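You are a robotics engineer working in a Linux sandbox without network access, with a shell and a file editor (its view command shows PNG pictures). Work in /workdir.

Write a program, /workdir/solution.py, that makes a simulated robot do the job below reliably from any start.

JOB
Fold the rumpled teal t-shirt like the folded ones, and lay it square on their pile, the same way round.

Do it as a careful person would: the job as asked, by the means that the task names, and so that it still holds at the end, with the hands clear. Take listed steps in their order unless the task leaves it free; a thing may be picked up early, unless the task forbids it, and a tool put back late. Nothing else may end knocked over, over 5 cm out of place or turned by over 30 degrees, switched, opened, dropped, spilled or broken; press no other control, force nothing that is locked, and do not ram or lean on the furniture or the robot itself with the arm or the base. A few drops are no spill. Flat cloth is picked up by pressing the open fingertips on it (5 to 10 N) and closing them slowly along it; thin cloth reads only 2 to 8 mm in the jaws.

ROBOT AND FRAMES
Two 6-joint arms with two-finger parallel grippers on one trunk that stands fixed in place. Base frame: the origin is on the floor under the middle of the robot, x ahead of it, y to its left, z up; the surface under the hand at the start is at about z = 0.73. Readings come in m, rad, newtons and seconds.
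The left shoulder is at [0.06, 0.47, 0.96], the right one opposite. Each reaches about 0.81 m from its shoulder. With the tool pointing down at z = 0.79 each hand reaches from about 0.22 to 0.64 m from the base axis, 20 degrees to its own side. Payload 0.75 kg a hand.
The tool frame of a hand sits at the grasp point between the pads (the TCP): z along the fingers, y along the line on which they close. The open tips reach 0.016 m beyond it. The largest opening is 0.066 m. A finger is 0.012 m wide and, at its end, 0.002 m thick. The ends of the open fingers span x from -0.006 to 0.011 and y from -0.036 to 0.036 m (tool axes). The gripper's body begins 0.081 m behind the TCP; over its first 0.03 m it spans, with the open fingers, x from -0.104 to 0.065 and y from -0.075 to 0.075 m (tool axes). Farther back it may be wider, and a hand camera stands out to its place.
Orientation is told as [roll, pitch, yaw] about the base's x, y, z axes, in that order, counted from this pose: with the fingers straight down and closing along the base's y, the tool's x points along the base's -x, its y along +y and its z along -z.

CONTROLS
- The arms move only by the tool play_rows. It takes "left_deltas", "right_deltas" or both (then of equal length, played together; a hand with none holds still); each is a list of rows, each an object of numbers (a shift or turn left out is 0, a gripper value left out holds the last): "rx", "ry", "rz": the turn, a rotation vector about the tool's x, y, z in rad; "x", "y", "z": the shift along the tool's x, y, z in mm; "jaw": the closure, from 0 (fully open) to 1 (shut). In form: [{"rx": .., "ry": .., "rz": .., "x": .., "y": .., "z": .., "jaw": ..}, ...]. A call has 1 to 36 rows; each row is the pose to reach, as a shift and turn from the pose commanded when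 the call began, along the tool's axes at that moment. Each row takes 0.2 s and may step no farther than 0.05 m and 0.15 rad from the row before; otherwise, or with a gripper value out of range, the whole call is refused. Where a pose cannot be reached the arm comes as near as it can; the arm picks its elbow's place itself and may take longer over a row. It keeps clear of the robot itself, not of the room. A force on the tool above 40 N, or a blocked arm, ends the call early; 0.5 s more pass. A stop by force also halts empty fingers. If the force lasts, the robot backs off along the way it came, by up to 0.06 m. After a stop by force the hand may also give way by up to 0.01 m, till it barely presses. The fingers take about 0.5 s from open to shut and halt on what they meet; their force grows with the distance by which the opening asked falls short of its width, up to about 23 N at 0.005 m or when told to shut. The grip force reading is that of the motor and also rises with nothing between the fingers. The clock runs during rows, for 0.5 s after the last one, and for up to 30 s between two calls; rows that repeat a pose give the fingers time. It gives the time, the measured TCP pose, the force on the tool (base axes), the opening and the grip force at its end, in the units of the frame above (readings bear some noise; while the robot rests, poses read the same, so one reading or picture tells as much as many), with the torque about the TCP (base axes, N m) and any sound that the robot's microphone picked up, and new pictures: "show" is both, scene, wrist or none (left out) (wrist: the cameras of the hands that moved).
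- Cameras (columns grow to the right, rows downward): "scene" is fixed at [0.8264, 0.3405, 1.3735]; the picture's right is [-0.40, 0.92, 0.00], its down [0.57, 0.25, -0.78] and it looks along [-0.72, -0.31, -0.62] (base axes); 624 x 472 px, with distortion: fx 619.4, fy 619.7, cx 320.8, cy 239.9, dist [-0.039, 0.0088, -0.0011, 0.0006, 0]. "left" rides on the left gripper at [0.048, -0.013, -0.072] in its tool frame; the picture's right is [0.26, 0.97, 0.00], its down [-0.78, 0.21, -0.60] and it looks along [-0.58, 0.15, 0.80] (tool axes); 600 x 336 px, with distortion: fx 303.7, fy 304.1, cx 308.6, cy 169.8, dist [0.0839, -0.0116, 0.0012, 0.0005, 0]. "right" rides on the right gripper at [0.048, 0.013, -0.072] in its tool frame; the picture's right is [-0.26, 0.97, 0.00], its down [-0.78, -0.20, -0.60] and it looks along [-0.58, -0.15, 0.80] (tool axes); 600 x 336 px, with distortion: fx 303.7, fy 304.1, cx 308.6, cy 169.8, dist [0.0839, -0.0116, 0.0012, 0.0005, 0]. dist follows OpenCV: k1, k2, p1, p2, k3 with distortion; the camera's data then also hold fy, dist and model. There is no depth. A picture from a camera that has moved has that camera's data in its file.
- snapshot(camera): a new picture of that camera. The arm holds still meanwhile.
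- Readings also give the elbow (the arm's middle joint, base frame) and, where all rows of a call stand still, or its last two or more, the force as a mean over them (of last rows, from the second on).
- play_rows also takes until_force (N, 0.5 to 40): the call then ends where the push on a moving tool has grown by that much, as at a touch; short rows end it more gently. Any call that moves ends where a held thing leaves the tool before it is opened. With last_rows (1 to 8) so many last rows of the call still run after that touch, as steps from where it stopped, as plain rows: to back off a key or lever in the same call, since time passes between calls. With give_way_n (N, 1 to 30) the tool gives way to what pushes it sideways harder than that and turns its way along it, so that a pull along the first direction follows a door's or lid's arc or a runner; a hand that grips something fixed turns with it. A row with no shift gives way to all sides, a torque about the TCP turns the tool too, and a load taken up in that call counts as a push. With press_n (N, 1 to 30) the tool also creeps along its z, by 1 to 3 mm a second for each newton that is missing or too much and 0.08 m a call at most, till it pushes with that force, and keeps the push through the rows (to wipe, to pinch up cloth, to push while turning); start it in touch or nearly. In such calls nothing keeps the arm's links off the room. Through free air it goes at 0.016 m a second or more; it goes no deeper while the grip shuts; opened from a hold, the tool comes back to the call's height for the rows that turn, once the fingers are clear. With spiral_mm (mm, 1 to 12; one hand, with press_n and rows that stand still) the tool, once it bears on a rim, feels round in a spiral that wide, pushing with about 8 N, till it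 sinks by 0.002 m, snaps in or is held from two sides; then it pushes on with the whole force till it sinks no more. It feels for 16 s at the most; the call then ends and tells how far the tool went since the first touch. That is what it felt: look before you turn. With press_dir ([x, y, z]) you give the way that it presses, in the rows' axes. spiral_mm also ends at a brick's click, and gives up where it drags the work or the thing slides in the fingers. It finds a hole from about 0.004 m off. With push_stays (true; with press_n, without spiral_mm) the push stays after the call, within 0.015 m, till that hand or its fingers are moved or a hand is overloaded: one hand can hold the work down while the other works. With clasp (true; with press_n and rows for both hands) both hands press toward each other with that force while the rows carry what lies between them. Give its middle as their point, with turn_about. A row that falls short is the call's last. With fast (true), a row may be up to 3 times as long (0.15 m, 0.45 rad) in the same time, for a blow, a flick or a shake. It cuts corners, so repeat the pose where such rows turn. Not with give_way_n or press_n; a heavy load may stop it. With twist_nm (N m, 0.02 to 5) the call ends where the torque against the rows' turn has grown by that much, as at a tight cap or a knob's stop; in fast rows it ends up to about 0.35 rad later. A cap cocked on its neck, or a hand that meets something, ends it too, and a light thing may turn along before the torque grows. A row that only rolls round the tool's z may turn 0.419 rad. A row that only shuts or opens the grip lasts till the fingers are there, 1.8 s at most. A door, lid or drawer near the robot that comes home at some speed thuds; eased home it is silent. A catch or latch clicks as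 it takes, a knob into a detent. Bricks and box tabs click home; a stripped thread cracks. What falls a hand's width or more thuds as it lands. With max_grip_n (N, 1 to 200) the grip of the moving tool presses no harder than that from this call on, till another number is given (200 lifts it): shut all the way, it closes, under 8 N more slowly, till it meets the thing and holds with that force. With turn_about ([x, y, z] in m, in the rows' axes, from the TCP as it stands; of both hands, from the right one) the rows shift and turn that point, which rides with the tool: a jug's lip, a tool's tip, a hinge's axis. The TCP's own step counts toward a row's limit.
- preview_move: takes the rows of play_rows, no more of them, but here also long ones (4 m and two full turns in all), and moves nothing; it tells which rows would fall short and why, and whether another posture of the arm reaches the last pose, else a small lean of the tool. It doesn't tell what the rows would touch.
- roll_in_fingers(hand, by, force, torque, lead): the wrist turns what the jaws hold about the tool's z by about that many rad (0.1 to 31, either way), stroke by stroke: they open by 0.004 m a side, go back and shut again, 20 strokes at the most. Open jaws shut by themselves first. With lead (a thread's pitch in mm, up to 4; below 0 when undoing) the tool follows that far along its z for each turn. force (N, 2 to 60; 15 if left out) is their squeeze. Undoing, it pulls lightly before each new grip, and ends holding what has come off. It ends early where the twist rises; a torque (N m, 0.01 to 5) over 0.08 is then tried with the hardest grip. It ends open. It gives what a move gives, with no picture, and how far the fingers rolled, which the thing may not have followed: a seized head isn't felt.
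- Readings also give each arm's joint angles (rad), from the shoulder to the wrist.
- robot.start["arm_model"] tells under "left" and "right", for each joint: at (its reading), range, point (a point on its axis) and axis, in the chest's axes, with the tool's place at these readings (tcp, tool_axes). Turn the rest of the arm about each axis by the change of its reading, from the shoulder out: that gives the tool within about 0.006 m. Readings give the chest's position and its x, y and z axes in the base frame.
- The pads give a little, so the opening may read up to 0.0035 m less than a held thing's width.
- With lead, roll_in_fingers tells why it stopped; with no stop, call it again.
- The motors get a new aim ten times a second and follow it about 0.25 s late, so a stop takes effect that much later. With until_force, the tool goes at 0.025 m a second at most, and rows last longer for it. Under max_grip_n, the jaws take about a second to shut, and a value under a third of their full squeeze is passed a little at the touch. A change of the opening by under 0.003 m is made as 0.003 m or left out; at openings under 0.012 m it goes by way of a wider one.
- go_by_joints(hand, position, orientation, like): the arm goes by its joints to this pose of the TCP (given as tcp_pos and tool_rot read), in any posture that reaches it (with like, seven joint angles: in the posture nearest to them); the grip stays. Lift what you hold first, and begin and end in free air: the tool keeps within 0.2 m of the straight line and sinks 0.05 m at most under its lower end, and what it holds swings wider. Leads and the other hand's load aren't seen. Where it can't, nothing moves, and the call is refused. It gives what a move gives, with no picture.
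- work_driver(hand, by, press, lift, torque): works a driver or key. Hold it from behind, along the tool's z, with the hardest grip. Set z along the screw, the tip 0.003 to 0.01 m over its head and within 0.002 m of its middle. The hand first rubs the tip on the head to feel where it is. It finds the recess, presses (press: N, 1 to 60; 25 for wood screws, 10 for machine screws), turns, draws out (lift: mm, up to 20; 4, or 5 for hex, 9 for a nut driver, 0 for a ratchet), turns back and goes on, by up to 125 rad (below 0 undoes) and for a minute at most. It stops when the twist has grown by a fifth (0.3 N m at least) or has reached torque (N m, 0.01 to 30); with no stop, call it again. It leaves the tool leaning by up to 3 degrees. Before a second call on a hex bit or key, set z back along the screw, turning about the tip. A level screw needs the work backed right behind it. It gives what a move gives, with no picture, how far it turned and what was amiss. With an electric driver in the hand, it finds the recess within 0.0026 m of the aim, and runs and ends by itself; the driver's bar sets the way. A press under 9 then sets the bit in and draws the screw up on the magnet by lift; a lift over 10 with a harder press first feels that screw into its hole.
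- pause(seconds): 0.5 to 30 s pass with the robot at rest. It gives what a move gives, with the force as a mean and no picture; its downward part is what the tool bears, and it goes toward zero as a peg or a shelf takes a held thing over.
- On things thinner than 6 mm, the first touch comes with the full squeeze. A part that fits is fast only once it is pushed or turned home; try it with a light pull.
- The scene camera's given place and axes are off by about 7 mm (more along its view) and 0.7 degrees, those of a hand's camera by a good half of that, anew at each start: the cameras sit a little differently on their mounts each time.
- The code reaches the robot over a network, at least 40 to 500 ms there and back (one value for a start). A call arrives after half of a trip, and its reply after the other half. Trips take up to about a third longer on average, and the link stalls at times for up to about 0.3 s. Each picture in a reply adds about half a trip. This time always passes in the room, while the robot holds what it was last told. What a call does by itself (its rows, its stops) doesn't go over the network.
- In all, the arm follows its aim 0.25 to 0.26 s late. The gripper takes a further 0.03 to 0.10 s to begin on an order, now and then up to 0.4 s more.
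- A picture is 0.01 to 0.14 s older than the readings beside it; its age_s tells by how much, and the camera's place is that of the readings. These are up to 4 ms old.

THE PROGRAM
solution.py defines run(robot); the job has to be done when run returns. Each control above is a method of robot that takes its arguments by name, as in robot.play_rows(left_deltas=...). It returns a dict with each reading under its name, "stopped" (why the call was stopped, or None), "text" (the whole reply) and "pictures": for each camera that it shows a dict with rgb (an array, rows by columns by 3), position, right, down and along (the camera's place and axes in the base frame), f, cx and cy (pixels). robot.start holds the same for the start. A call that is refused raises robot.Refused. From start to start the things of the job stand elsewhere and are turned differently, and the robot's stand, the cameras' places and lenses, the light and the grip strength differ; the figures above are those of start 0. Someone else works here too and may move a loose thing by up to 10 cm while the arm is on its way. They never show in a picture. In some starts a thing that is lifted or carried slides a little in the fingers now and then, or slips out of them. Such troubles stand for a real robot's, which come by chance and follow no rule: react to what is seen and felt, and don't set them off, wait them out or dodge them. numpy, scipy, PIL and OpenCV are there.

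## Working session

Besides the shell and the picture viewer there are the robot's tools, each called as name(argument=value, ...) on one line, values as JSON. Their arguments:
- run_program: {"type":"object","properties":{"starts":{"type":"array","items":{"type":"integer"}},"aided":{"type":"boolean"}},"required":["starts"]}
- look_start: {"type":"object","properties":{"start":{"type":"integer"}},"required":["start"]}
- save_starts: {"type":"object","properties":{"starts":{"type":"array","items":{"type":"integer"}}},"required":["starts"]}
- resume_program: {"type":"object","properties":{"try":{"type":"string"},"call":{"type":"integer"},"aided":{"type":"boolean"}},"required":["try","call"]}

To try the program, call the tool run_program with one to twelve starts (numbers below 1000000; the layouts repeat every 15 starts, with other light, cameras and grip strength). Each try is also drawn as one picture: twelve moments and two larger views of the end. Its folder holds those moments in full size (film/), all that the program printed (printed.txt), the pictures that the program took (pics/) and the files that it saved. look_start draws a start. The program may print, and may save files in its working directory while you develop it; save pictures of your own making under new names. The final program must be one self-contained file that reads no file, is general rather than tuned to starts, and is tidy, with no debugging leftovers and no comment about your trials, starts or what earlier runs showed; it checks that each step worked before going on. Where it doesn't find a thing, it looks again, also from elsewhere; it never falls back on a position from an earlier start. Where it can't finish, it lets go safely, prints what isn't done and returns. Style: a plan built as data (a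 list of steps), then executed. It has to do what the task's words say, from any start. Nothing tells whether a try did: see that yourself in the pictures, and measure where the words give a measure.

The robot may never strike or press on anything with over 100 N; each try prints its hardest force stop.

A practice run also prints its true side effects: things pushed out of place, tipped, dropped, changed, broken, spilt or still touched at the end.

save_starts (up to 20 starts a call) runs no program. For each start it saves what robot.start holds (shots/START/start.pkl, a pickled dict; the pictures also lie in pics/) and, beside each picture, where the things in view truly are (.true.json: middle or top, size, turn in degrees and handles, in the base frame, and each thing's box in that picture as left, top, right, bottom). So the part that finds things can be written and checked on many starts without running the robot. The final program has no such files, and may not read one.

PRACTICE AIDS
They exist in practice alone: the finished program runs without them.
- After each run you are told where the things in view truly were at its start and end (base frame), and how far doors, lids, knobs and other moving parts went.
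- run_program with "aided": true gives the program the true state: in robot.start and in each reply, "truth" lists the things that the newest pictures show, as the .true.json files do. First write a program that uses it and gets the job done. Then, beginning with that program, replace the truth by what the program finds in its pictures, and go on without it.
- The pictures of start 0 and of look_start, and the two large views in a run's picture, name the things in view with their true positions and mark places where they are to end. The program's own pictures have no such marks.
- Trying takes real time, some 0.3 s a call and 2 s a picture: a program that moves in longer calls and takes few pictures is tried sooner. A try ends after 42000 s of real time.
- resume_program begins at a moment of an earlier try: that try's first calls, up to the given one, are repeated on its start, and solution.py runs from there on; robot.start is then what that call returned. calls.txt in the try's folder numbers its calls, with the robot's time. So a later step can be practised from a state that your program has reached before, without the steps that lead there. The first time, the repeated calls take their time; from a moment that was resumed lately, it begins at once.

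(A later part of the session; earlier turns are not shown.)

```bash
cd /workdir; cat src/p4_plan.py; cat dev/x7.py; cat dev/y.py; cat dev/mk.sh; cat dev/wrap.py
```

```text
# ---------------------------------------------------------------- choosing poses

# Postures for looking, the same for both hands but mirrored: x, y, z, yaw, pitch, roll.
OVERVIEWS = [(0.48, 0.14, 1.15, 0.6, -0.6, -0.6), (0.4, 0.3, 1.2, 0.4, -0.4, -0.4), (0.28, 0.29, 1.2, 0.7, -0.7, -0.3)]
SURVEY = [(0.3, 0.27, 1.15, 1.8, -0.8, -0.5), (0.53, 0.24, 1.05, 1.8, -0.8, 0.5), (0.38, 0.15, 1.25, 0.8, -0.5, -0.6),
          *OVERVIEWS, (0.41, 0.13, 0.98, -0.5, -0.4, -0.6), (0.5, 0.2, 0.98, -1.0, -0.3, 0.5),
          (0.57, 0.25, 0.98, -2.3, -0.1, 0.4), (0.54, 0.13, 0.98, -2.7, -0.2, 0.3), (0.54, 0.29, 0.98, -2.6, 0.1, 0.0),
          (0.37, 0.13, 1.25, -2.7, -0.9, 0.5), (0.29, 0.22, 1.15, 2.4, -0.8, -0.6)]


def posture(arm, x, y, z, yaw, pitch, roll):
    return Pose(np.array([x, y * arm.side, z]), tool_axes(yaw * arm.side, pitch, roll * arm.side))


def vantage(sample, points, z, earlier):
    """A pose from which the camera of a sample view sees these points whole, sharply and from a new side."""
    arm, random = sample.arm, np.random.default_rng(len(earlier))
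    yaw, pitch, roll, distance, across, down = random.uniform(
        (-np.pi, -1.0, -0.7, 0.25, -0.25, -0.25), (np.pi, 0.6, 0.7, 0.6, 0.25, 0.05), (30000, 6)).T
    axes = tool_axes(yaw, pitch, roll)
    camera = axes @ sample.mount.axes
    sight = np.einsum("nij,nj->ni", camera, at(across + 1j * down, 1.0))
    origin = at(points.mean(), z) - distance[:, None] * sight
    position = origin - axes @ sample.mount.position
    free = np.pad(~arm.fingers[1:-1, 1:-1], 1).astype(np.uint8)
    margin = cv2.remap(cv2.distanceTransform(free, cv2.DIST_L2, 3),
                       sample.pixels_of((at(points, z) - origin[:, None]) @ camera), None, cv2.INTER_NEAREST)
    slant = flat(sight) / -sight[:, 2]
    cost = (arm.strain(position, axes, 0.88) + excess((0.97 - position[:, 2]) / 0.02) + excess((position[:, 0] - 0.72) / 0.03)
            + excess(-position[:, 1] * arm.side / 0.03) + excess((18 - margin) / 6).sum(1)
            + 5 * distance + np.abs(slant) ** 2 + 0.03 * ((arm.solve(position, axes)[0] - arm.angles) ** 2).sum(1))
    for view in earlier:
        ray = at(points.mean(), z) - view.camera().position
        cost += 4 * np.exp(-np.abs(slant - flat(ray) / -ray[2]) ** 2 / 0.4 ** 2)
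    return Pose(position[cost.argmin()], axes[cost.argmin()])


# Fingertips with cloth between them: their middle and height, the line from the right hand to the left,
# how far apart they are, and how far the fingers had best lean ahead, square to that line.
Hold = namedtuple("Hold", "middle z line span lean", defaults=(0.0, 0.0))


def tip_of(arm, hold):
    return at(hold.middle + arm.side * hold.line * hold.span / 2, hold.z)


def pinches(first, second):
    """The two ways of taking a pair of points, one with each hand."""
    return [Hold((first + second) / 2, TABLE_Z, sign * unit(first - second), np.abs(first - second)) for sign in (1, -1)]


class Leans:
    """Attitudes that a hand may take on a line of cloth, and what it costs to pinch in one and twist to another.

    The hand can pinch where its fingertips are nearly level. `care` tells how much twisting the cloth matters,
    `stride` how far a joint may turn from one hold to the next.
    """

    def __init__(self, yaws, pitches, rolls, care, stride):
        self.stride = stride
        yaw, pitch, self.roll = (part.ravel() for part in np.meshgrid(yaws, pitches, rolls))
        self.axes = tool_axes(yaw, pitch, self.roll)
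        self.level = np.flatnonzero((np.abs(self.roll) < np.where(np.hypot(yaw, pitch) < 0.35, 0.31, 0.01))
                                    & (np.abs(pitch) < 0.8) & (care * np.abs(yaw) < 2))
        self.awkward = (care * yaw ** 2 + pitch ** 2 + excess((np.abs(pitch) - 0.6) / 0.1) + 90 * self.roll ** 2)[self.level]
        self.twist = care * (1 - self.axes[self.level, 0] @ self.axes[:, 0].T)


ROUGH = Leans([0.0], np.linspace(-0.9, 0.9, 13), np.linspace(-1.4, 1.4, 9), 6, 3.0)
WRY = Leans(np.linspace(-0.3, 0.3, 3), np.linspace(-0.75, 0.75, 11), np.linspace(-0.3, 0.3, 5), 6, 3.0)
FINE = Leans(np.linspace(-0.9, 0.9, 13), np.linspace(-0.9, 0.9, 13), np.linspace(-1.5, 1.5, 21), 6, 1.2)
LOOSE = Leans(np.linspace(-1.5, 1.5, 13), np.linspace(-0.9, 0.9, 13), np.linspace(-1.5, 1.5, 11), 0.4, 1.5)


def crowding(arm, hold, axes):
    """Grows from 0 as the gripper's body nears the plane halfway to the other hand."""
    span = np.asarray(hold.span)[..., None]
    inward = -arm.side * flat(gripper_body(-FINGERTIP * axes[..., 2], axes)) / np.asarray(hold.line)[..., None, None]
    return (span > 0) * excess((inward.real.max(-1) + 0.014 - span / 2) / 0.005)


def route(arm, holds, leans):
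    """How hard it is to pinch at the first hold and go through the others, and the hand's axes at each.

    The fields of the holds may be arrays, to weigh many moves at once.
    """
    totals, attitudes = [], []
    for facing in (1, -1):
        total, chosen, angles = 0, [], []
        for hold in holds:
            axes = ((tool_axes(np.angle(facing * hold.line)) @ FINGERS_DOWN)[..., None, :, :]
                    @ (leans.axes if chosen else leans.axes[leans.level]))
            tip = tip_of(arm, hold)[..., None, :]
            cost = 3 * arm.strain(tip - FINGERTIP * axes[..., 2], axes) + 3 * crowding(arm, hold, axes)
            if chosen:
                cost = (cost + 0.25 * (facing * leans.roll + np.asarray(hold.lean)[..., None]) ** 2)[..., None, :] + leans.twist
                axes = np.take_along_axis(axes, cost.argmin(-1)[..., None, None], -3)
                total = total + cost.min(-1)
            else:
                total = cost + leans.awkward
            chosen.append(axes)
            angles.append(arm.solve(tip - FINGERTIP * axes[..., 2], axes)[0])
        totals.append(total + 10 * excess(np.abs(np.diff(angles, axis=0)) - leans.stride).sum((0, -1)))
        attitudes.append(np.stack(chosen, -3))
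    totals, attitudes = np.concatenate(totals, -1), np.concatenate(attitudes, -4)
    return totals.min(-1), np.take_along_axis(attitudes, totals.argmin(-1)[..., None, None, None, None], -4)[..., 0, :, :, :]


def effort(arms, holds, leans=ROUGH):
    """A rough measure of how hard these moves are; the hands should not cross."""
    return sum(route(arm, holds, leans)[0] for arm in arms) + (len(arms) > 1) * excess((-holds[0].line.imag - 0.2) / 0.15)


def gap(poses):
    """The least distance between the middle lines of the two arms."""
    lines = []
    for arm, pose in poses.items():
        joints = arm.links(arm.solve(*pose)[0])[0]
        lines.append(np.r_[np.linspace(joints[2], joints[4], 7), np.linspace(joints[4], pose.position, 5)])
    return np.linalg.norm(lines[0][:, None] - lines[1], axis=-1).min() if len(lines) > 1 else np.inf


Move = namedtuple("Move", "cost holds poses")


def plan_move(arms, holds, leans=FINE):
    """The poses of the hands at each hold."""
    cost, poses = 0, [{} for _ in holds]
    for arm in arms:
        own, attitudes = route(arm, holds, leans)
        for hold, axes, stop in zip(holds, attitudes, poses):
            stop[arm] = Pose(tip_of(arm, hold) - FINGERTIP * axes[:, 2], axes)
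        cost += own
    return Move(cost + sum(excess((0.135 - gap(stop)) / 0.01) for stop in poses), holds, poses)


def swing_between(first, last):
    """The angle from one line of the hands to another, the way round that does not cross the arms."""
    return np.angle(last / 1j) - np.angle(first / 1j)


def lifting(pinch, hang, swing, clear):
    """Holds that take the cloth straight up by `clear` and then round to where it hangs."""
    count = max(3, int(np.ceil(abs(swing) / 0.45)))
    return [Hold(pinch.middle + share * (hang.middle - pinch.middle), pinch.z + max(np.sqrt(share) * (hang.z - pinch.z), clear),
                 pinch.line * np.exp(1j * share * swing), pinch.span + share * (hang.span - pinch.span), share * hang.lean)
            for share in np.arange(count) / count]


# How cloth is laid down by dragging it: the span of the hands; their way, as distance still to go and
# height; the outline that the cloth will have, as distance behind the hands + i * place along their line;
# and how far it is first lifted straight up.
Drape = namedtuple("Drape", "span way outline clear", defaults=(0.06,))


def drape_holds(drape, middle, line, trail, floor=TABLE_Z):
    return [Hold(middle - 1j * line * trail * behind, floor + height, line, drape.span, 0.5 * trail)
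            for behind, height in drape.way]


def plan_drape(arms, room, pinch, drape, trail, afterwards, leans=FINE):
    """The best move that takes the cloth at the pinch and lays it down again within the room.

    The cloth comes to lie ahead of the hands' line if `trail` is 1 and behind it if -1. `afterwards` tells how
    hard the next step would be, given a function that places points of the drape's outline on the table.
    """
    middles = ROOM_GRID.points[::4, ::4][room[::4, ::4] > 0]
    middles, lines = (part.ravel() for part in np.meshgrid(middles, 1j * np.exp(1j * np.radians(np.arange(-96, 97, 6)))))

    def place(local):
        return middles + lines * (local.imag - 1j * trail * local.real)

    margin = ROOM_GRID.sample(room, place(drape.outline[:, None]))
    cost = (excess((0.015 - margin) / 0.012) + 0.15 * excess(1 - margin / 0.06)).sum(0)
    cost += 0.3 * swing_between(pinch.line, lines) ** 2
    stretch = sum(excess((np.linalg.norm(tip_of(arm, hold) - arm.shoulder, axis=-1) - 0.72) / 0.03)
                  for hold in drape_holds(drape, middles, lines, trail) for arm in arms)
    best = np.argsort(cost + stretch)[:1600]
    best = np.r_[best[:100], best[100::3]]
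    middles, lines, cost = middles[best], lines[best], cost[best]
    cost = cost + afterwards(place)
    holds = drape_holds(drape, middles, lines, trail)
    rough = cost + effort(arms, [pinch._replace(line=pinch.line + 0 * lines) if leans is FINE else holds[-1]] + holds)
    moves = []
    for k in np.argsort(rough)[:8]:
        holds = drape_holds(drape, middles[k], lines[k], trail)
        move = plan_move(arms, [pinch] + lifting(pinch, holds[0], swing_between(pinch.line, lines[k]), drape.clear) + holds, leans)
        moves.append(move._replace(cost=move.cost + cost[k]))
    return min(moves, key=lambda move: move.cost)


def poking(arm, points, z, inward):
    """A move in one attitude that sets the end of the shut fingers on each point; they lean toward `inward`."""
    axes = tool_axes(*(part.ravel() for part in np.meshgrid(
        np.linspace(-np.pi, np.pi, 48, endpoint=False), np.linspace(-1.1, 1.1, 23), np.linspace(-1.1, 1.1, 23))))
    ends = np.array([(-0.006, 0.0, FINGERTIP), (0.011, 0.0, FINGERTIP)]) @ np.swapaxes(axes, -1, -2)
    end = np.take_along_axis(ends, ends[..., 2].argmin(-1)[:, None, None], 1)[:, 0]
    lean = (flat(axes[..., 2]) / inward).real / -axes[:, 2, 2]
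    way = at(np.linspace(points[0], points[-1], 4), z)[:, None] - end
    angles = arm.solve(way, axes)[0]
    cost = (arm.strain(way, axes).sum(0) + excess((0.45 - lean) / 0.05) + 3 * (1 + axes[:, 2, 2])
            + 0.5 * (flat(axes[..., 0]) / inward).real ** 2 + 0.02 * ((angles[0] - arm.angles) ** 2).sum(1)
            + 10 * excess(np.abs(np.diff(angles, axis=0)) - 1).sum((0, 2)))
    best = cost.argmin()
    return Move(cost[best], points, [{arm: Pose(at(point, z) - end[best], axes[best])} for point in points])
plain_run, plain_print = run, print
def instrument(robot):
    global PLAN, print
    def print(*a): note(*a)
    def wrap(name, before=None, after=None):
        inner = getattr(Job, name)
        def outer(job, *a, **k):
            old = robot.tag
            if before: before(job, *a, **k)
            try: return inner(job, *a, **k)
            finally:
                if after: after(job, *a, **k)
                robot.tag = old
        setattr(Job, name, outer)
    def tag(t): return lambda job, *a, **k: setattr(robot, 'tag', t)
    def looked(job):
        if job.cloth is not None: note(f'  [{len(robot.log)-1}] {(time.time()-T0)/60:.0f}min', seen(job))
        save(job, robot)
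    def made(job, r): robot.arms = job.arms; JOB.append(job); RESTORE and restore(job); SETUP(job)
    wrap('__init__', after=made); wrap('look', tag('look'), looked); wrap('survey', tag('survey'))
    wrap('measure_pile', tag('pile'), lambda job, near: job.pile and note('    pile', np.round(job.pile.middle, 3), round(np.degrees(np.angle(job.pile.collar))), rigid(robot)))
    wrap('perform', lambda job, move, *a: note(f'    cost {move.cost:.1f}', np.round([move.holds[0].middle, move.holds[-1].middle], 2), np.degrees(np.angle([move.holds[0].line, move.holds[-1].line])).round()))
    wrap('pinch', after=lambda job, poses, o: note('    grip', [a.width for a in poses]))
    wrap('let_go', lambda job, arms, *a: note('    held', [a.width for a in arms]))
    wrap('pull_taut', after=lambda job, *a: note('    span', round(np.linalg.norm(np.subtract(*[a.goal.position + FINGERTIP * a.goal.axes[:, 2] for a in job.arms])), 3)))
    for step in PLAN: wrap(step.act.__name__, tag(step.act.__name__))
    PLAN = [s._replace(act=getattr(Job, s.act.__name__), name=s.act.__name__) for s in PLAN]
JOB = []; RESTORE = True; SETUP = lambda job: None
def run(robot):
    robot = Logged(robot); instrument(robot); vary()
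    try: plain_run(robot)
    except Exception: note(traceback.format_exc()[-900:]); plain_print('CRASH')
    finally:
        save(JOB[0], robot); note(teal_truth(robot), rigid(robot))
    plain_print(' '.join(l.strip()[:12] for l in open('notes.txt') if l[0] not in ' {' or 'setback' in l))
def vary():
    global MOST_STEPS, HEM_INSET, TAUT_FORCE
    MOST_STEPS = 12
    HEM_INSET = {105: 0.003, 107: -0.001, 111: 0.003, 113: -0.001, 115: 0.001, 116: 0.001}[START]
    TAUT_FORCE = {105: 20, 107: 14, 111: 20, 113: 14, 115: 26, 116: 26}[START]
#!/bin/bash
cd /workdir; cat src/p*.py dev/wrap.py "${@/#/dev/}" > solution.py


# ==== development wrapper
import os, pickle, time, builtins
np.set_printoptions(precision=3, suppress=True, linewidth=160)
START = int(os.getcwd().split('start')[-1].split('_')[0]) if 'start' in os.getcwd() else 0
T0 = time.time()
def trace(*a):
    with open('trace.txt', 'a') as f: builtins.print(*a, file=f)
class Logged:
    def __init__(s, robot):
        s.r, s.start, s.Refused, s.log, s.tag, s.arms = robot, robot.start, robot.Refused, [dict(robot.start, tag='start')], '', ()
    def play_rows(s, **k):
        o = s.r.play_rows(**k); n = len(k.get('left_deltas') or k.get('right_deltas'))
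        s.log.append(dict(o, tag=s.tag, goal={a.name: tuple(a.goal) for a in s.arms}))
        extra = [f'{k}:{v}' for k, v in o.items() if not any(k.endswith(e) for e in ('_tcp_pos','_tool_rot','_force',' force','_moment','_width',' angles','_elbow','z of','position','axes','truth','pictures','text','time_s','goal','tag')) and v is not None]
        trace(f"[{len(s.log)-1}] {s.tag} n={n} t={o.get('time_s')} real={time.time()-T0:.0f}", *[f"{a.name[0]}:{a.goal.position} e={(np.array(o[a.name+'_tcp_pos'])-a.command.position)*1000} F={o[a.name+'_ft_force']} w={o[a.name+'_gripper_width']}" for a in s.arms if a.name+'_deltas' in k], *extra, *[x for x in o.get('pictures') or {}])
        return o
    def go_by_joints(s, **k):
        o = s.r.go_by_joints(**k); s.log.append(dict(o, tag=s.tag)); h = k['hand']
        trace(f"[{len(s.log)-1}] joints t={o.get('time_s')} e={(np.array(o[h+'_tcp_pos'])-k['position'])*1000}")
        return o
def save(job, robot):
    pickle.dump(robot.log, open('log.pkl', 'wb'))
    pickle.dump(dict(errors=[a.errors for a in job.arms], fingers=[a.fingers for a in job.arms], table=job.table, pile=job.pile and tuple(job.pile), home=job.home and tuple(job.home)), open('state.pkl', 'wb'))
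import glob, traceback
def begin(robot):
    robot = Logged(robot); job = Job(robot); robot.arms = job.arms
    return robot, job
def restore(job):
    old = sorted(glob.glob(f'/workdir/runs/*_start{START}/state.pkl'))
    if not old: return False
    S = pickle.load(open(old[0], 'rb')); job.table = S['table']; job.pile = job.home = Folded(*S.get('home', S['pile']))
    for a, e, f in zip(job.arms, S['errors'], S['fingers']): a.errors, a.fingers = e, f; a.stay()
    return True
def seen(job):
    c, f, p = job.cloth, job.front, job.package
    s = f'A {c.area:.3f}' + ('' if c.whole else ' part') + (' hem' if job.hem is not None else '')
    if f: s += f' L {f.length:.3f} half {f.half_width(1):.3f} {f.half_width(-1):.3f} unev {f.unevenness(1):.3f} {f.unevenness(-1):.3f} skew {np.angle(f.way/(f.neck-c.emblem)):.2f}'
    if p: s += f' pkg {p.width:.3f}x{p.length:.3f} out {beyond(p, c.outline).max():.3f}'
    if p and job.on_pile: s += f' off {np.round((p.middle-job.pile.middle)/job.pile.collar, 3)} {np.angle(p.collar/job.pile.collar):.2f}'
    return s
def note(*a):
    trace('##', *a)
    with open('notes.txt', 'a') as f: builtins.print(*a, file=f)
def rigid(robot):
    tr = {x['name']: x for o in robot.log for x in o.get('truth', [])}
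    return ' '.join(f"{k.split()[-2 if 'shirt' in k else -1][0]}{tr[k]['centre'][:2]}{tr[k]['yaw']:.0f}" for k in ('linen board', 'folded orange t-shirt') if k in tr)
def teal_truth(robot):
    for o in robot.log[::-1]:
        for t in o.get('truth', []):
            if 'teal' in t['name']: return {k: t[k] for k in ('centre', 'corners', 'top_z', 'neck') if k in t}
```

View /workdir/start0/pics/000_scene.png

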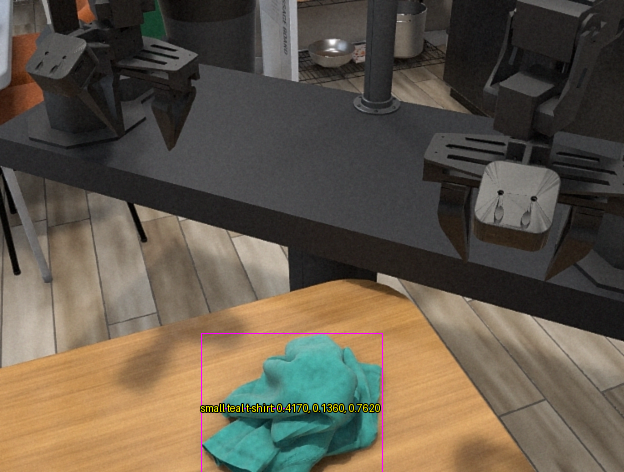

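```bash
cd /workdir; for s in 105 107 111 113 115 116; do echo == $s; cut -c1-170 runs/018_start$s/notes.txt | head -40; done; cat dev/v1.py; cat dev/g3.py; cat dev/g1.py
```

```text
== 105
  [3] 0min A 0.028
shake_out
    cost 3.5 [0.41+0.13j 0.32+0.2j ] [146.  72.]
    grip [0.0061, 0.0038]
    span 0.44
    held [0.0036, 0.004]
  [24] 16min A 0.086 hem
lay_flat
    cost 14.9 [0.52+0.16j 0.29+0.24j] [63. 42.]
    grip [0.0022, 0.0023]
    held [0.0022, 0.0022]
  [44] 23min A 0.125 hem
lay_flat
    cost 82.6 [0.28+0.24j 0.27+0.22j] [40. 48.]
    grip [0.0346, 0.0356]
  setback: the hands cannot get at the shirt
    held [0.0346, 0.0356]
  [60] 25min A 0.125 hem
lay_flat
    cost 82.2 [0.28+0.23j 0.27+0.22j] [40. 48.]
    grip [0.0346, 0.0367]
  setback: the hands cannot get at the shirt
    held [0.0346, 0.0367]
  [76] 28min A 0.125 hem
shake_out
    cost 45.5 [0.39+0.13j 0.32+0.2j ] [-4. 72.]
    grip [0.0394, 0.0391]
  setback: the hands cannot get at the shirt
    held [0.0394, 0.0391]
  [92] 31min A 0.125 hem
lay_flat
    cost 110.8 [0.28+0.25j 0.27+0.22j] [37. 48.]
    grip [0.0346, 0.0362]
  setback: the hands cannot get at the shirt
    held [0.0346, 0.0362]
  [108] 34min A 0.125 hem
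lay_flat
    cost 82.2 [0.28+0.23j 0.27+0.22j] [40. 48.]
    grip [0.0365, 0.0362]
  setback: the hands cannot get at the shirt
== 107
  [3] 0min A 0.028
shake_out
    cost 0.4 [0.32-0.02j 0.31-0.05j] [114.  96.]
    grip [0.0046, 0.0042]
    span 0.44
    held [0.004, 0.004]
  [14] 12min A 0.084 hem
lay_flat
    cost 5.1 [0.52-0.02j 0.23+0.04j] [118.  78.]
    grip [0.0018, 0.002]
    held [0.0018, 0.002]
  [34] 19min A 0.136 L 0.432 half 0.153 0.165 unev 0.070 0.041 skew -0.06
fold_side
    cost 7.9 [0.38-0.07j 0.32-0.1j ] [164. 126.]
    grip [0.0018, 0.0038]
    held [0.0018, 0.0036]
  [43] 26min A 0.102 L 0.434 half 0.150 0.076 unev 0.087 0.003 skew -0.03
tuck_side
    cost 0.4 [0.44+0.j   0.45+0.01j] [126. 126.]
    grip [0.0032, 0.0032]
    held [0.0032, 0.0032]
  [52] 30min A 0.072 L 0.434 half 0.076 0.092 unev 0.015 0.005 skew -0.07
fold_side
    cost 7.8 [0.35-0.08j 0.32-0.13j] [126. 132.]
    grip [0.0028, 0.0062]
    held [0.0026, 0.0036]
  [72] 45min A 0.102 L 0.439 half 0.135 0.091 unev 0.091 0.021 skew -0.11
fold_side
    cost 2.4 [0.42-0.03j 0.48+0.01j] [131. 150.]
    grip [0.0036, 0.0036]
    held [0.0032, 0.0032]
  [81] 50min A 0.115 L 0.439 half 0.070 0.193 unev 0.007 0.066 skew -0.14
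fold_side
    cost 7.5 [0.43-0.11j 0.31-0.08j] [150. 120.]
    grip [0.0062, 0.006]
    held [0.0028, 0.0028]
  [90] 57min A 0.094 L 0.434 half 0.175 0.036 unev 0.066 0.029 skew 0.04
shake_out
    cost 0.2 [0.37-0.04j 0.31-0.05j] [102.  96.]
    grip [0.0034, 0.0044]
== 111
  [3] 0min A 0.027
shake_out
    cost 0.3 [0.4 +0.01j 0.27-0.05j] [105.  90.]
    grip [0.0048, 0.0043]
    span 0.44
    held [0.0041, 0.0043]
  [14] 12min A 0.090 hem
lay_flat
    cost 2.3 [0.5 -0.04j 0.24+0.03j] [92. 78.]
    grip [0.0031, 0.002]
    held [0.0027, 0.002]
  [23] 17min A 0.141 hem L 0.420 half 0.178 0.142 unev 0.063 0.079 skew 0.12
fold_side
    cost 9.8 [0.41+0.04j 0.32+0.01j] [-8. 66.]
    grip [0.0022, 0.002]
    held [0.0015, 0.0019]
  [32] 22min A 0.102 hem L 0.415 half 0.083 0.185 unev 0.004 0.034 skew 0.17
tuck_side
    cost 0.5 [0.46-0.05j 0.47-0.05j] [65. 65.]
    grip [0.0053, 0.0066]
    held [0.0029, 0.0032]
  [41] 28min A 0.069 L 0.423 half 0.078 0.087 unev 0.008 0.012 skew 0.15
fold_side
    cost 1.7 [0.34-0.01j 0.34-0.08j] [66. 84.]
    grip [0.0031, 0.0024]
    held [0.0026, 0.0022]
  [50] 32min A 0.105 hem L 0.413 half 0.086 0.194 unev 0.003 0.037 skew 0.23
tuck_side
    cost 0.2 [0.49-0.09j 0.5 -0.09j] [85. 85.]
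    grip [0.0036, 0.0036]
    held [0.0032, 0.0034]
  [59] 43min A 0.066 L 0.419 half 0.083 0.082 unev 0.001 0.009 skew 0.22
fold_side
    cost 1.6 [0.35-0.09j 0.34-0.08j] [86. 84.]
    grip [0.0027, 0.0022]
    held [0.0027, 0.0022]
  [68] 48min A 0.106 hem L 0.415 half 0.086 0.196 unev 0.002 0.034 skew 0.23
tuck_side
    cost 0.2 [0.49-0.09j 0.5 -0.09j] [85. 85.]
    grip [0.0024, 0.0048]
== 113
  [3] 0min A 0.027
shake_out
    cost 2.3 [0.35+0.19j 0.29+0.08j] [137.  84.]
    grip [0.0047, 0.0032]
    span 0.44
    held [0.004, 0.0032]
  [14] 13min A 0.086 hem
lay_flat
    cost 2.7 [0.5 +0.07j 0.24+0.03j] [97. 78.]
    grip [0.0022, 0.0025]
    held [0.0022, 0.0022]
  [23] 18min A 0.132 hem L 0.422 half 0.171 0.145 unev 0.028 0.039 skew 0.06
fold_side
    cost 9.7 [0.38-0.1j  0.32+0.06j] [167. 102.]
    grip [0.0, 0.0022]
  setback: a pinch came up empty
    held [0.0, 0.0022]
  [40] 22min A 0.132 hem L 0.426 half 0.160 0.155 unev 0.027 0.038 skew -0.01
fold_side
    cost 6.8 [0.39-0.09j 0.34+0.06j] [167. 102.]
    grip [0.0018, 0.0029]
    held [0.0018, 0.0029]
  [49] 29min A 0.106 L 0.429 half 0.193 0.079 unev 0.036 0.001 skew -0.06
tuck_side
    cost 0.3 [0.49+0.08j 0.5 +0.08j] [101. 101.]
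    grip [0.0029, 0.0036]
    held [0.0025, 0.0036]
  [58] 38min A 0.073 L 0.432 half 0.086 0.087 unev 0.012 0.004 skew -0.06
halve
    cost 3.3 [0.43+0.06j 0.37+0.19j] [11. 54.]
    grip [0.0014, 0.0032]
    held [0.0014, 0.0029]
  [67] 44min A 0.052 pkg 0.253x0.254 out 0.006
shake_out
    cost 1.0 [0.46+0.15j 0.29+0.08j] [16. 84.]
    grip [0.0047, 0.005]
    span 0.332
    held [0.0043, 0.0043]
  [78] 53min A 0.053
shake_out
== 115
  [3] 0min A 0.028
shake_out
    cost 0.3 [0.42+0.09j 0.31-0.j  ] [100.  90.]
    grip [0.0034, 0.0046]
    span 0.44
    held [0.003, 0.0042]
  [14] 12min A 0.092 hem
lay_flat
    cost 25.7 [0.53+0.01j 0.27+0.01j] [80. 96.]
    grip [0.003, 0.0025]
    held [0.0028, 0.0023]
  [23] 18min A 0.134 hem
lay_flat
    cost 26.7 [0.27+0.01j 0.27-0.02j] [88. 84.]
    grip [0.0, 0.0]
  setback: a pinch came up empty
    held [0.0, 0.0]
  [30] 19min A 0.130 hem
lay_flat
    cost 30.0 [0.27+0.02j 0.67+0.04j] [90. 96.]
    grip [0.0, 0.0018]
  setback: a pinch came up empty
    held [0.0, 0.0018]
  [37] 21min A 0.125 hem
shake_out
    cost 0.3 [0.4 +0.05j 0.31-0.j  ] [59. 90.]
    grip [0.0043, 0.0022]
    held [0.0042, 0.002]
  [46] 26min A 0.089
shake_out
    cost 0.4 [0.43+0.04j 0.31-0.j  ] [125.  90.]
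    grip [0.0046, 0.0032]
    held [0.0043, 0.0031]
  [55] 31min A 0.104 hem
lay_flat
    cost 26.3 [0.6 -0.j   0.27-0.02j] [92. 84.]
    grip [0.0035, 0.0025]
    held [0.0032, 0.0024]
  [64] 42min A 0.128 hem
lay_flat
== 116
  [3] 0min A 0.028
fetch
    cost 4.3 [0.57+0.08j 0.31-0.13j] [-141. -141.]
    grip [0.0034]
    held [0.0031]
  [12] 8min A 0.048
shake_out
    cost 0.4 [0.37+0.02j 0.31+0.06j] [68. 84.]
    grip [0.0043, 0.0041]
    span 0.44
    held [0.0038, 0.0038]
  [23] 17min A 0.099 hem
lay_flat
    cost 28.4 [0.56+0.01j 0.27-0.j  ] [ 79. 102.]
    grip [0.0029, 0.0022]
    held [0.0026, 0.0022]
  [32] 21min A 0.134 hem
lay_flat
    cost 28.1 [0.27+0.j   0.27-0.02j] [95. 84.]
    grip [0.0, 0.0024]
  setback: a pinch came up empty
    held [0.0, 0.0024]
  [39] 23min A 0.132 hem
lay_flat
    cost 27.6 [0.27+0.j   0.67+0.04j] [91. 96.]
    grip [0.0019, 0.0026]
    held [0.0017, 0.0024]
  [48] 28min A 0.112 hem
shake_out
    cost 7.6 [0.55+0.05j 0.31+0.06j] [129.  90.]
    grip [0.0038, 0.0031]
    span 0.44
    held [0.0036, 0.0031]
  [59] 33min A 0.077 hem
lay_flat
    cost 46.5 [0.43-0.09j 0.27-0.j  ] [ 38. 102.]
    grip [0.0012, 0.0024]
    held [0.001, 0.0022]
  [68] 43min A 0.124 hem
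lay_flat
# mosaics of each look in some runs:  v1.py PREFIX [first look] [count]
exec(open('/workdir/dev/f0.py').read())
def looks(log):
    out=[]; 
    for i,o in enumerate(log):
        if o.get('tag')=='look' and o.get('pictures'):
            if out and all(log[k].get('tag')=='look' for k in range(out[-1][-1],i)): out[-1].append(i)
            else: out.append([i])
    return out
if __name__=='__main__':
    T=[]; lo=int(sys.argv[2]) if len(sys.argv)>2 else 1; cnt=int(sys.argv[3]) if len(sys.argv)>3 else 4; N=int(sys.argv[4]) if len(sys.argv)>4 else 300
    cols=[]
    for r in [r for p in sys.argv[1].split(',') for r in runs(p)]:
        log,arms,views=load(r); L=looks(log)[lo:lo+cnt]; col=[]
        for idx in L:
            V=views(*idx); C=Cloth(V); t=Tile(V,C.middle,0.29,0.735,N,f"{r[14:].replace('start','')} [{idx[0]}]")
            h=C.hem(); F=C.front()
            if h is not None: t.dot(h[[0,-1]],(0,0,255),2)
            if F: t.dot([F.neck,F.place(0)],(255,0,0),2)
            col.append(t.im)
        cols.append(col+[np.zeros((N,N,3),np.uint8)]*(cnt-len(col)))
    sheet([c[k] for k in range(cnt) for c in cols],len(cols) if cnt>1 else 3)
# dry run of solution.py's run() from a logged call; pictures are stale
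import sys,os,pickle,numpy as np
sys.path.insert(0,'/workdir/dev'); from dry import Fake
run,call=sys.argv[1],int(sys.argv[2])
d='/tmp/x_start'+run.split('start')[1]; os.makedirs(d,exist_ok=True); os.chdir(d); os.system('rm -f trace.txt notes.txt')
g={}; exec(open('/workdir/solution.py').read(),g)
log=pickle.load(open(f'/workdir/runs/{run}/log.pkl','rb'))
f=Fake(g,log[call]); f.Refused=type('Refused',(Exception,),{})
g['Cloth'].has_moved=lambda s,v:False
# serve the logged pictures for the overviews
L=[i for i,o in enumerate(log) if o.get('tag')=='look' and o.get('pictures')]; V=g['Job'].views_from
def views_from(job,postures):
    out=V(job,postures)
    if postures is g['OVERVIEWS'] and len(L)>=3:
        out=[]
        for i in L[:3]:
            for a in job.arms: a.take_reading(log[i]); out.append(g['View'](a,log[i]['pictures'][a.name]))
        del L[:3]
        job.body.move(g['Way']({a:a.goal for a in job.arms}))
    return out
g['Job'].views_from=views_from
v=g['vary']
def vary(): v(); g['MOST_STEPS']=int(sys.argv[3])
g['vary']=vary
g['run'](f); print('bad',f.bad); os.system('cat notes.txt')
# synthetic pipeline through the planner
exec(open('/workdir/dev/f0.py').read())
sys.path.insert(0,'/workdir/dev'); from dry import Fake
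def synth(poly,emblem=None,z=0.735):
    c=Cloth.__new__(Cloth); g=CLOTH_GRID; i=(np.array(poly)-g.low)/g.cell
    m=cv2.fillPoly(np.zeros(g.shape,np.uint8),[np.round(np.stack([i.imag,i.real],1)).astype(np.int32)],1)>0
    c.mask=m; c.area=m.sum()*4e-6; c.whole=True; c.middle=g.points[m].mean(); c.depth=g.depth(m); c.outline=evenly(g.place_of(outline_of(m))); c.emblem=emblem; c.z=z
    return c
Cloth.has_moved=lambda s,v:False
def half(w): return np.array([0.159j,0.29+0.159j,0.27+0.21j,0.34+0.24j,0.395+0.15j,0.43+0.055j,0.42] if w is None else [1j*w,0.412+1j*w,0.43+0.055j,0.42])
def shirt(hem,way,l=None,r=None): return hem+way*np.r_[half(l),half(r).conj()[::-1]]
T=[]
R=[r for r in runs('011') if len(sys.argv)<2 or r[-3:] in sys.argv[1:]]
for r in R:
    log,arms,views=load(r); S=state(r); V=views(4,5,6)
    f=Fake(globals(),log[0]); job=Job(f); job.table=S['table']; job.pile=job.home=Folded(*S['pile']); job.views_from(OVERVIEWS[-1:])
    job.cloth=Cloth(V,0.75)
    t=Tile(V,0.52-0.08j,0.52,0.73,380,r[-3:]); t.line(ROOM_GRID.place_of(outline_of(job.room()>0)),(255,255,255),True)
    M=[]; P=job.perform
    def perform(move,*a): M.append(move); print('  %.1f'%move.cost,'(%.0fs)'%(time.time()-t0),end=''); P(move,*a); job.views_from(OVERVIEWS)
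    job.perform=perform; print(r[-3:],'eff %.1f'%job.pinch_effort(*job.cloth.tips(0.024),LOOSE),end='')
    def frame():
        h,p=M[-1].holds[-1],M[-1].holds[-2]; return h.middle,unit(p.middle-h.middle),h.line
    def setf(hem,way,l=None,r=None,col=(0,0,255)):
        p=shirt(hem,way,l,r); job.cloth=synth(p,hem+way*0.284); job.front=Front(job.cloth,hem+way*0.43); t.line(p,col,True)
    if not job.is_at_hand():
        t0=time.time(); tips=job.cloth.tips(0.024); job.fetch(); a,b=M[-1].holds[0].middle,M[-1].holds[-1].middle; t.line([a,b],(0,255,255)); o=max(tips,key=lambda p:abs(p-a))
        if abs(o-b)>0.44: o=b+0.44*unit(o-b)
        job.cloth=synth([b,(o+b)/2+0.2j*(o-b),o,(o+b)/2-0.2j*(o-b)]); job.held=()
    t0=time.time(); job.shake_out(); m,a,l=frame(); t.line(m+a*np.array([0.22j,-0.22j,0.25-0.16j,0.25+0.16j]),(0,0,0),True)
    job.hem=m+a*np.array([0.25-0.159j,0.25+0.159j]); job.cloth.emblem=None
    t0=time.time(); job.lay_flat(); m,a,l=frame(); setf(m,a); F=job.front
    t0=time.time(); job.fold_side(); m,a,l=frame(); p=M[-1].holds[0]; way=F.way*l/p.line; side=int(np.sign(((p.middle-F.place(0))/F.way).imag))
    hem=m+a*0.073-way*0.205; setf(hem,way,*((0.093,None) if side>0 else (None,0.093)),col=(255,0,0))
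    t0=time.time(); job.tuck_side(); setf(hem,way,0.093,0.093,(255,0,0))
    t0=time.time(); job.halve(); m,a,l=frame(); job.package=Folded(m+a*0.095,a,0.186,0.226,0.75); t.line(box(job.package),(0,255,0),True)
    st=job.station(); t.line(box(st),(0,128,255),True); print('  station',np.round((st.middle-job.home.middle)/job.home.collar,2),'%.1f'%job.stack_effort(st),end='')
    job.pile=st; t0=time.time(); job.stack()
    print('  bad',f.bad,'t',round(f.t)); T.append(t)
sheet(T,4)
```

```bash
cd /workdir; cat dev/f0.py; cat dev/sub.py; python dev/v1.py 018 1 4 260
```

```text
import sys,pickle,time,glob,os
exec(''.join(open(f).read() for f in sorted(glob.glob('/workdir/src/p*.py'))))
np.set_printoptions(precision=3,suppress=True,linewidth=170)
MEAN=[np.mean([pickle.load(open(f,'rb'))[k] for f in glob.glob('/workdir/dev/err_*.pkl')],0)*(np.arange(17)<11) for k in (0,1)]
def runs(pre): return sorted(glob.glob('/workdir/runs/'+pre+'*'),key=lambda r:(r[:17],int(r.split('start')[1].split('_')[0])))
def load(run):
    log=pickle.load(open(run+'/log.pkl','rb')); arms=[Arm('left',1),Arm('right',-1)]
    f=f"/workdir/dev/err_{run.split('start')[1].split('_')[0]}.pkl"; E=pickle.load(open(f,'rb')) if os.path.exists(f) else MEAN
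    for a,e in zip(arms,E): a.errors=e.copy()
    if os.path.exists(run+'/state.pkl'):
        S=pickle.load(open(run+'/state.pkl','rb'))
        for a,e,f in zip(arms,S['errors'],S['fingers']): a.errors=e; a.fingers=f
    def views(*idx):
        out=[]
        for i in idx:
            o=log[i]
            for a in arms:
                if a.name in (o.get('pictures') or {}):
                    j=i
                    while a.name+'_tcp_pos' not in log[j]: j-=1
                    a.take_reading(log[j]); v=View(a,o['pictures'][a.name]); v.r,v.g,v.b=np.moveaxis(v.rgb,-1,0); out.append(v)
        return out
    return log,arms,views
class Tile:
    def __init__(s,views,c,half,z=0.735,n=500,label=''):
        for v in views: v.r,v.g,v.b=np.moveaxis(v.rgb,-1,0)
        s.g=Grid(c-half*(1+1j),c+half*(1+1j),2*half/n); s.n=n
        s.im=np.ascontiguousarray(np.stack(mosaic(views,s.g,z,'b','g','r')[:3],-1)[:n,:n][::-1,::-1].astype(np.uint8)); s.text(label)
    def text(s,t,row=0): cv2.putText(s.im,t,(5,18+18*row),0,0.55,(255,255,255),2)
    def px(s,p): i=(p-s.g.low)/s.g.cell; return (int(round(s.n-1-i.imag)),int(round(s.n-1-i.real)))
    def dot(s,p,col=(0,0,255),r=3):
        for q in np.atleast_1d(p): cv2.circle(s.im,s.px(q),r,col,-1)
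    def line(s,P,col=(0,0,255),closed=False): cv2.polylines(s.im,[np.array([s.px(p) for p in P])],closed,col,1)
def sheet(tiles,w=3,name='a'):
    t=[getattr(x,'im',x) for x in tiles]
    while len(t)%w: t.append(t[0]*0)
    cv2.imwrite(f'/workdir/viz/{name}.png',np.vstack([np.hstack(t[i:i+w]) for i in range(0,len(t),w)]))
def teal(o):
    t=[t for t in o.get('truth',[]) if 'teal' in t['name']]; return t[0] if t else None
def box(F): return F.middle+F.collar*(np.array([1,1,-1,-1])*F.length/2+1j*np.array([1,-1,-1,1])*F.width/2)
def state(run): return pickle.load(open(run+'/state.pkl','rb'))
def sub(path, pairs):
    s=open('/workdir/src/'+path).read()
    for a,b in pairs:
        assert s.count(a)==1,(path,a,s.count(a))
        s=s.replace(a,b)
    open('/workdir/src/'+path,'w').write(s)
```

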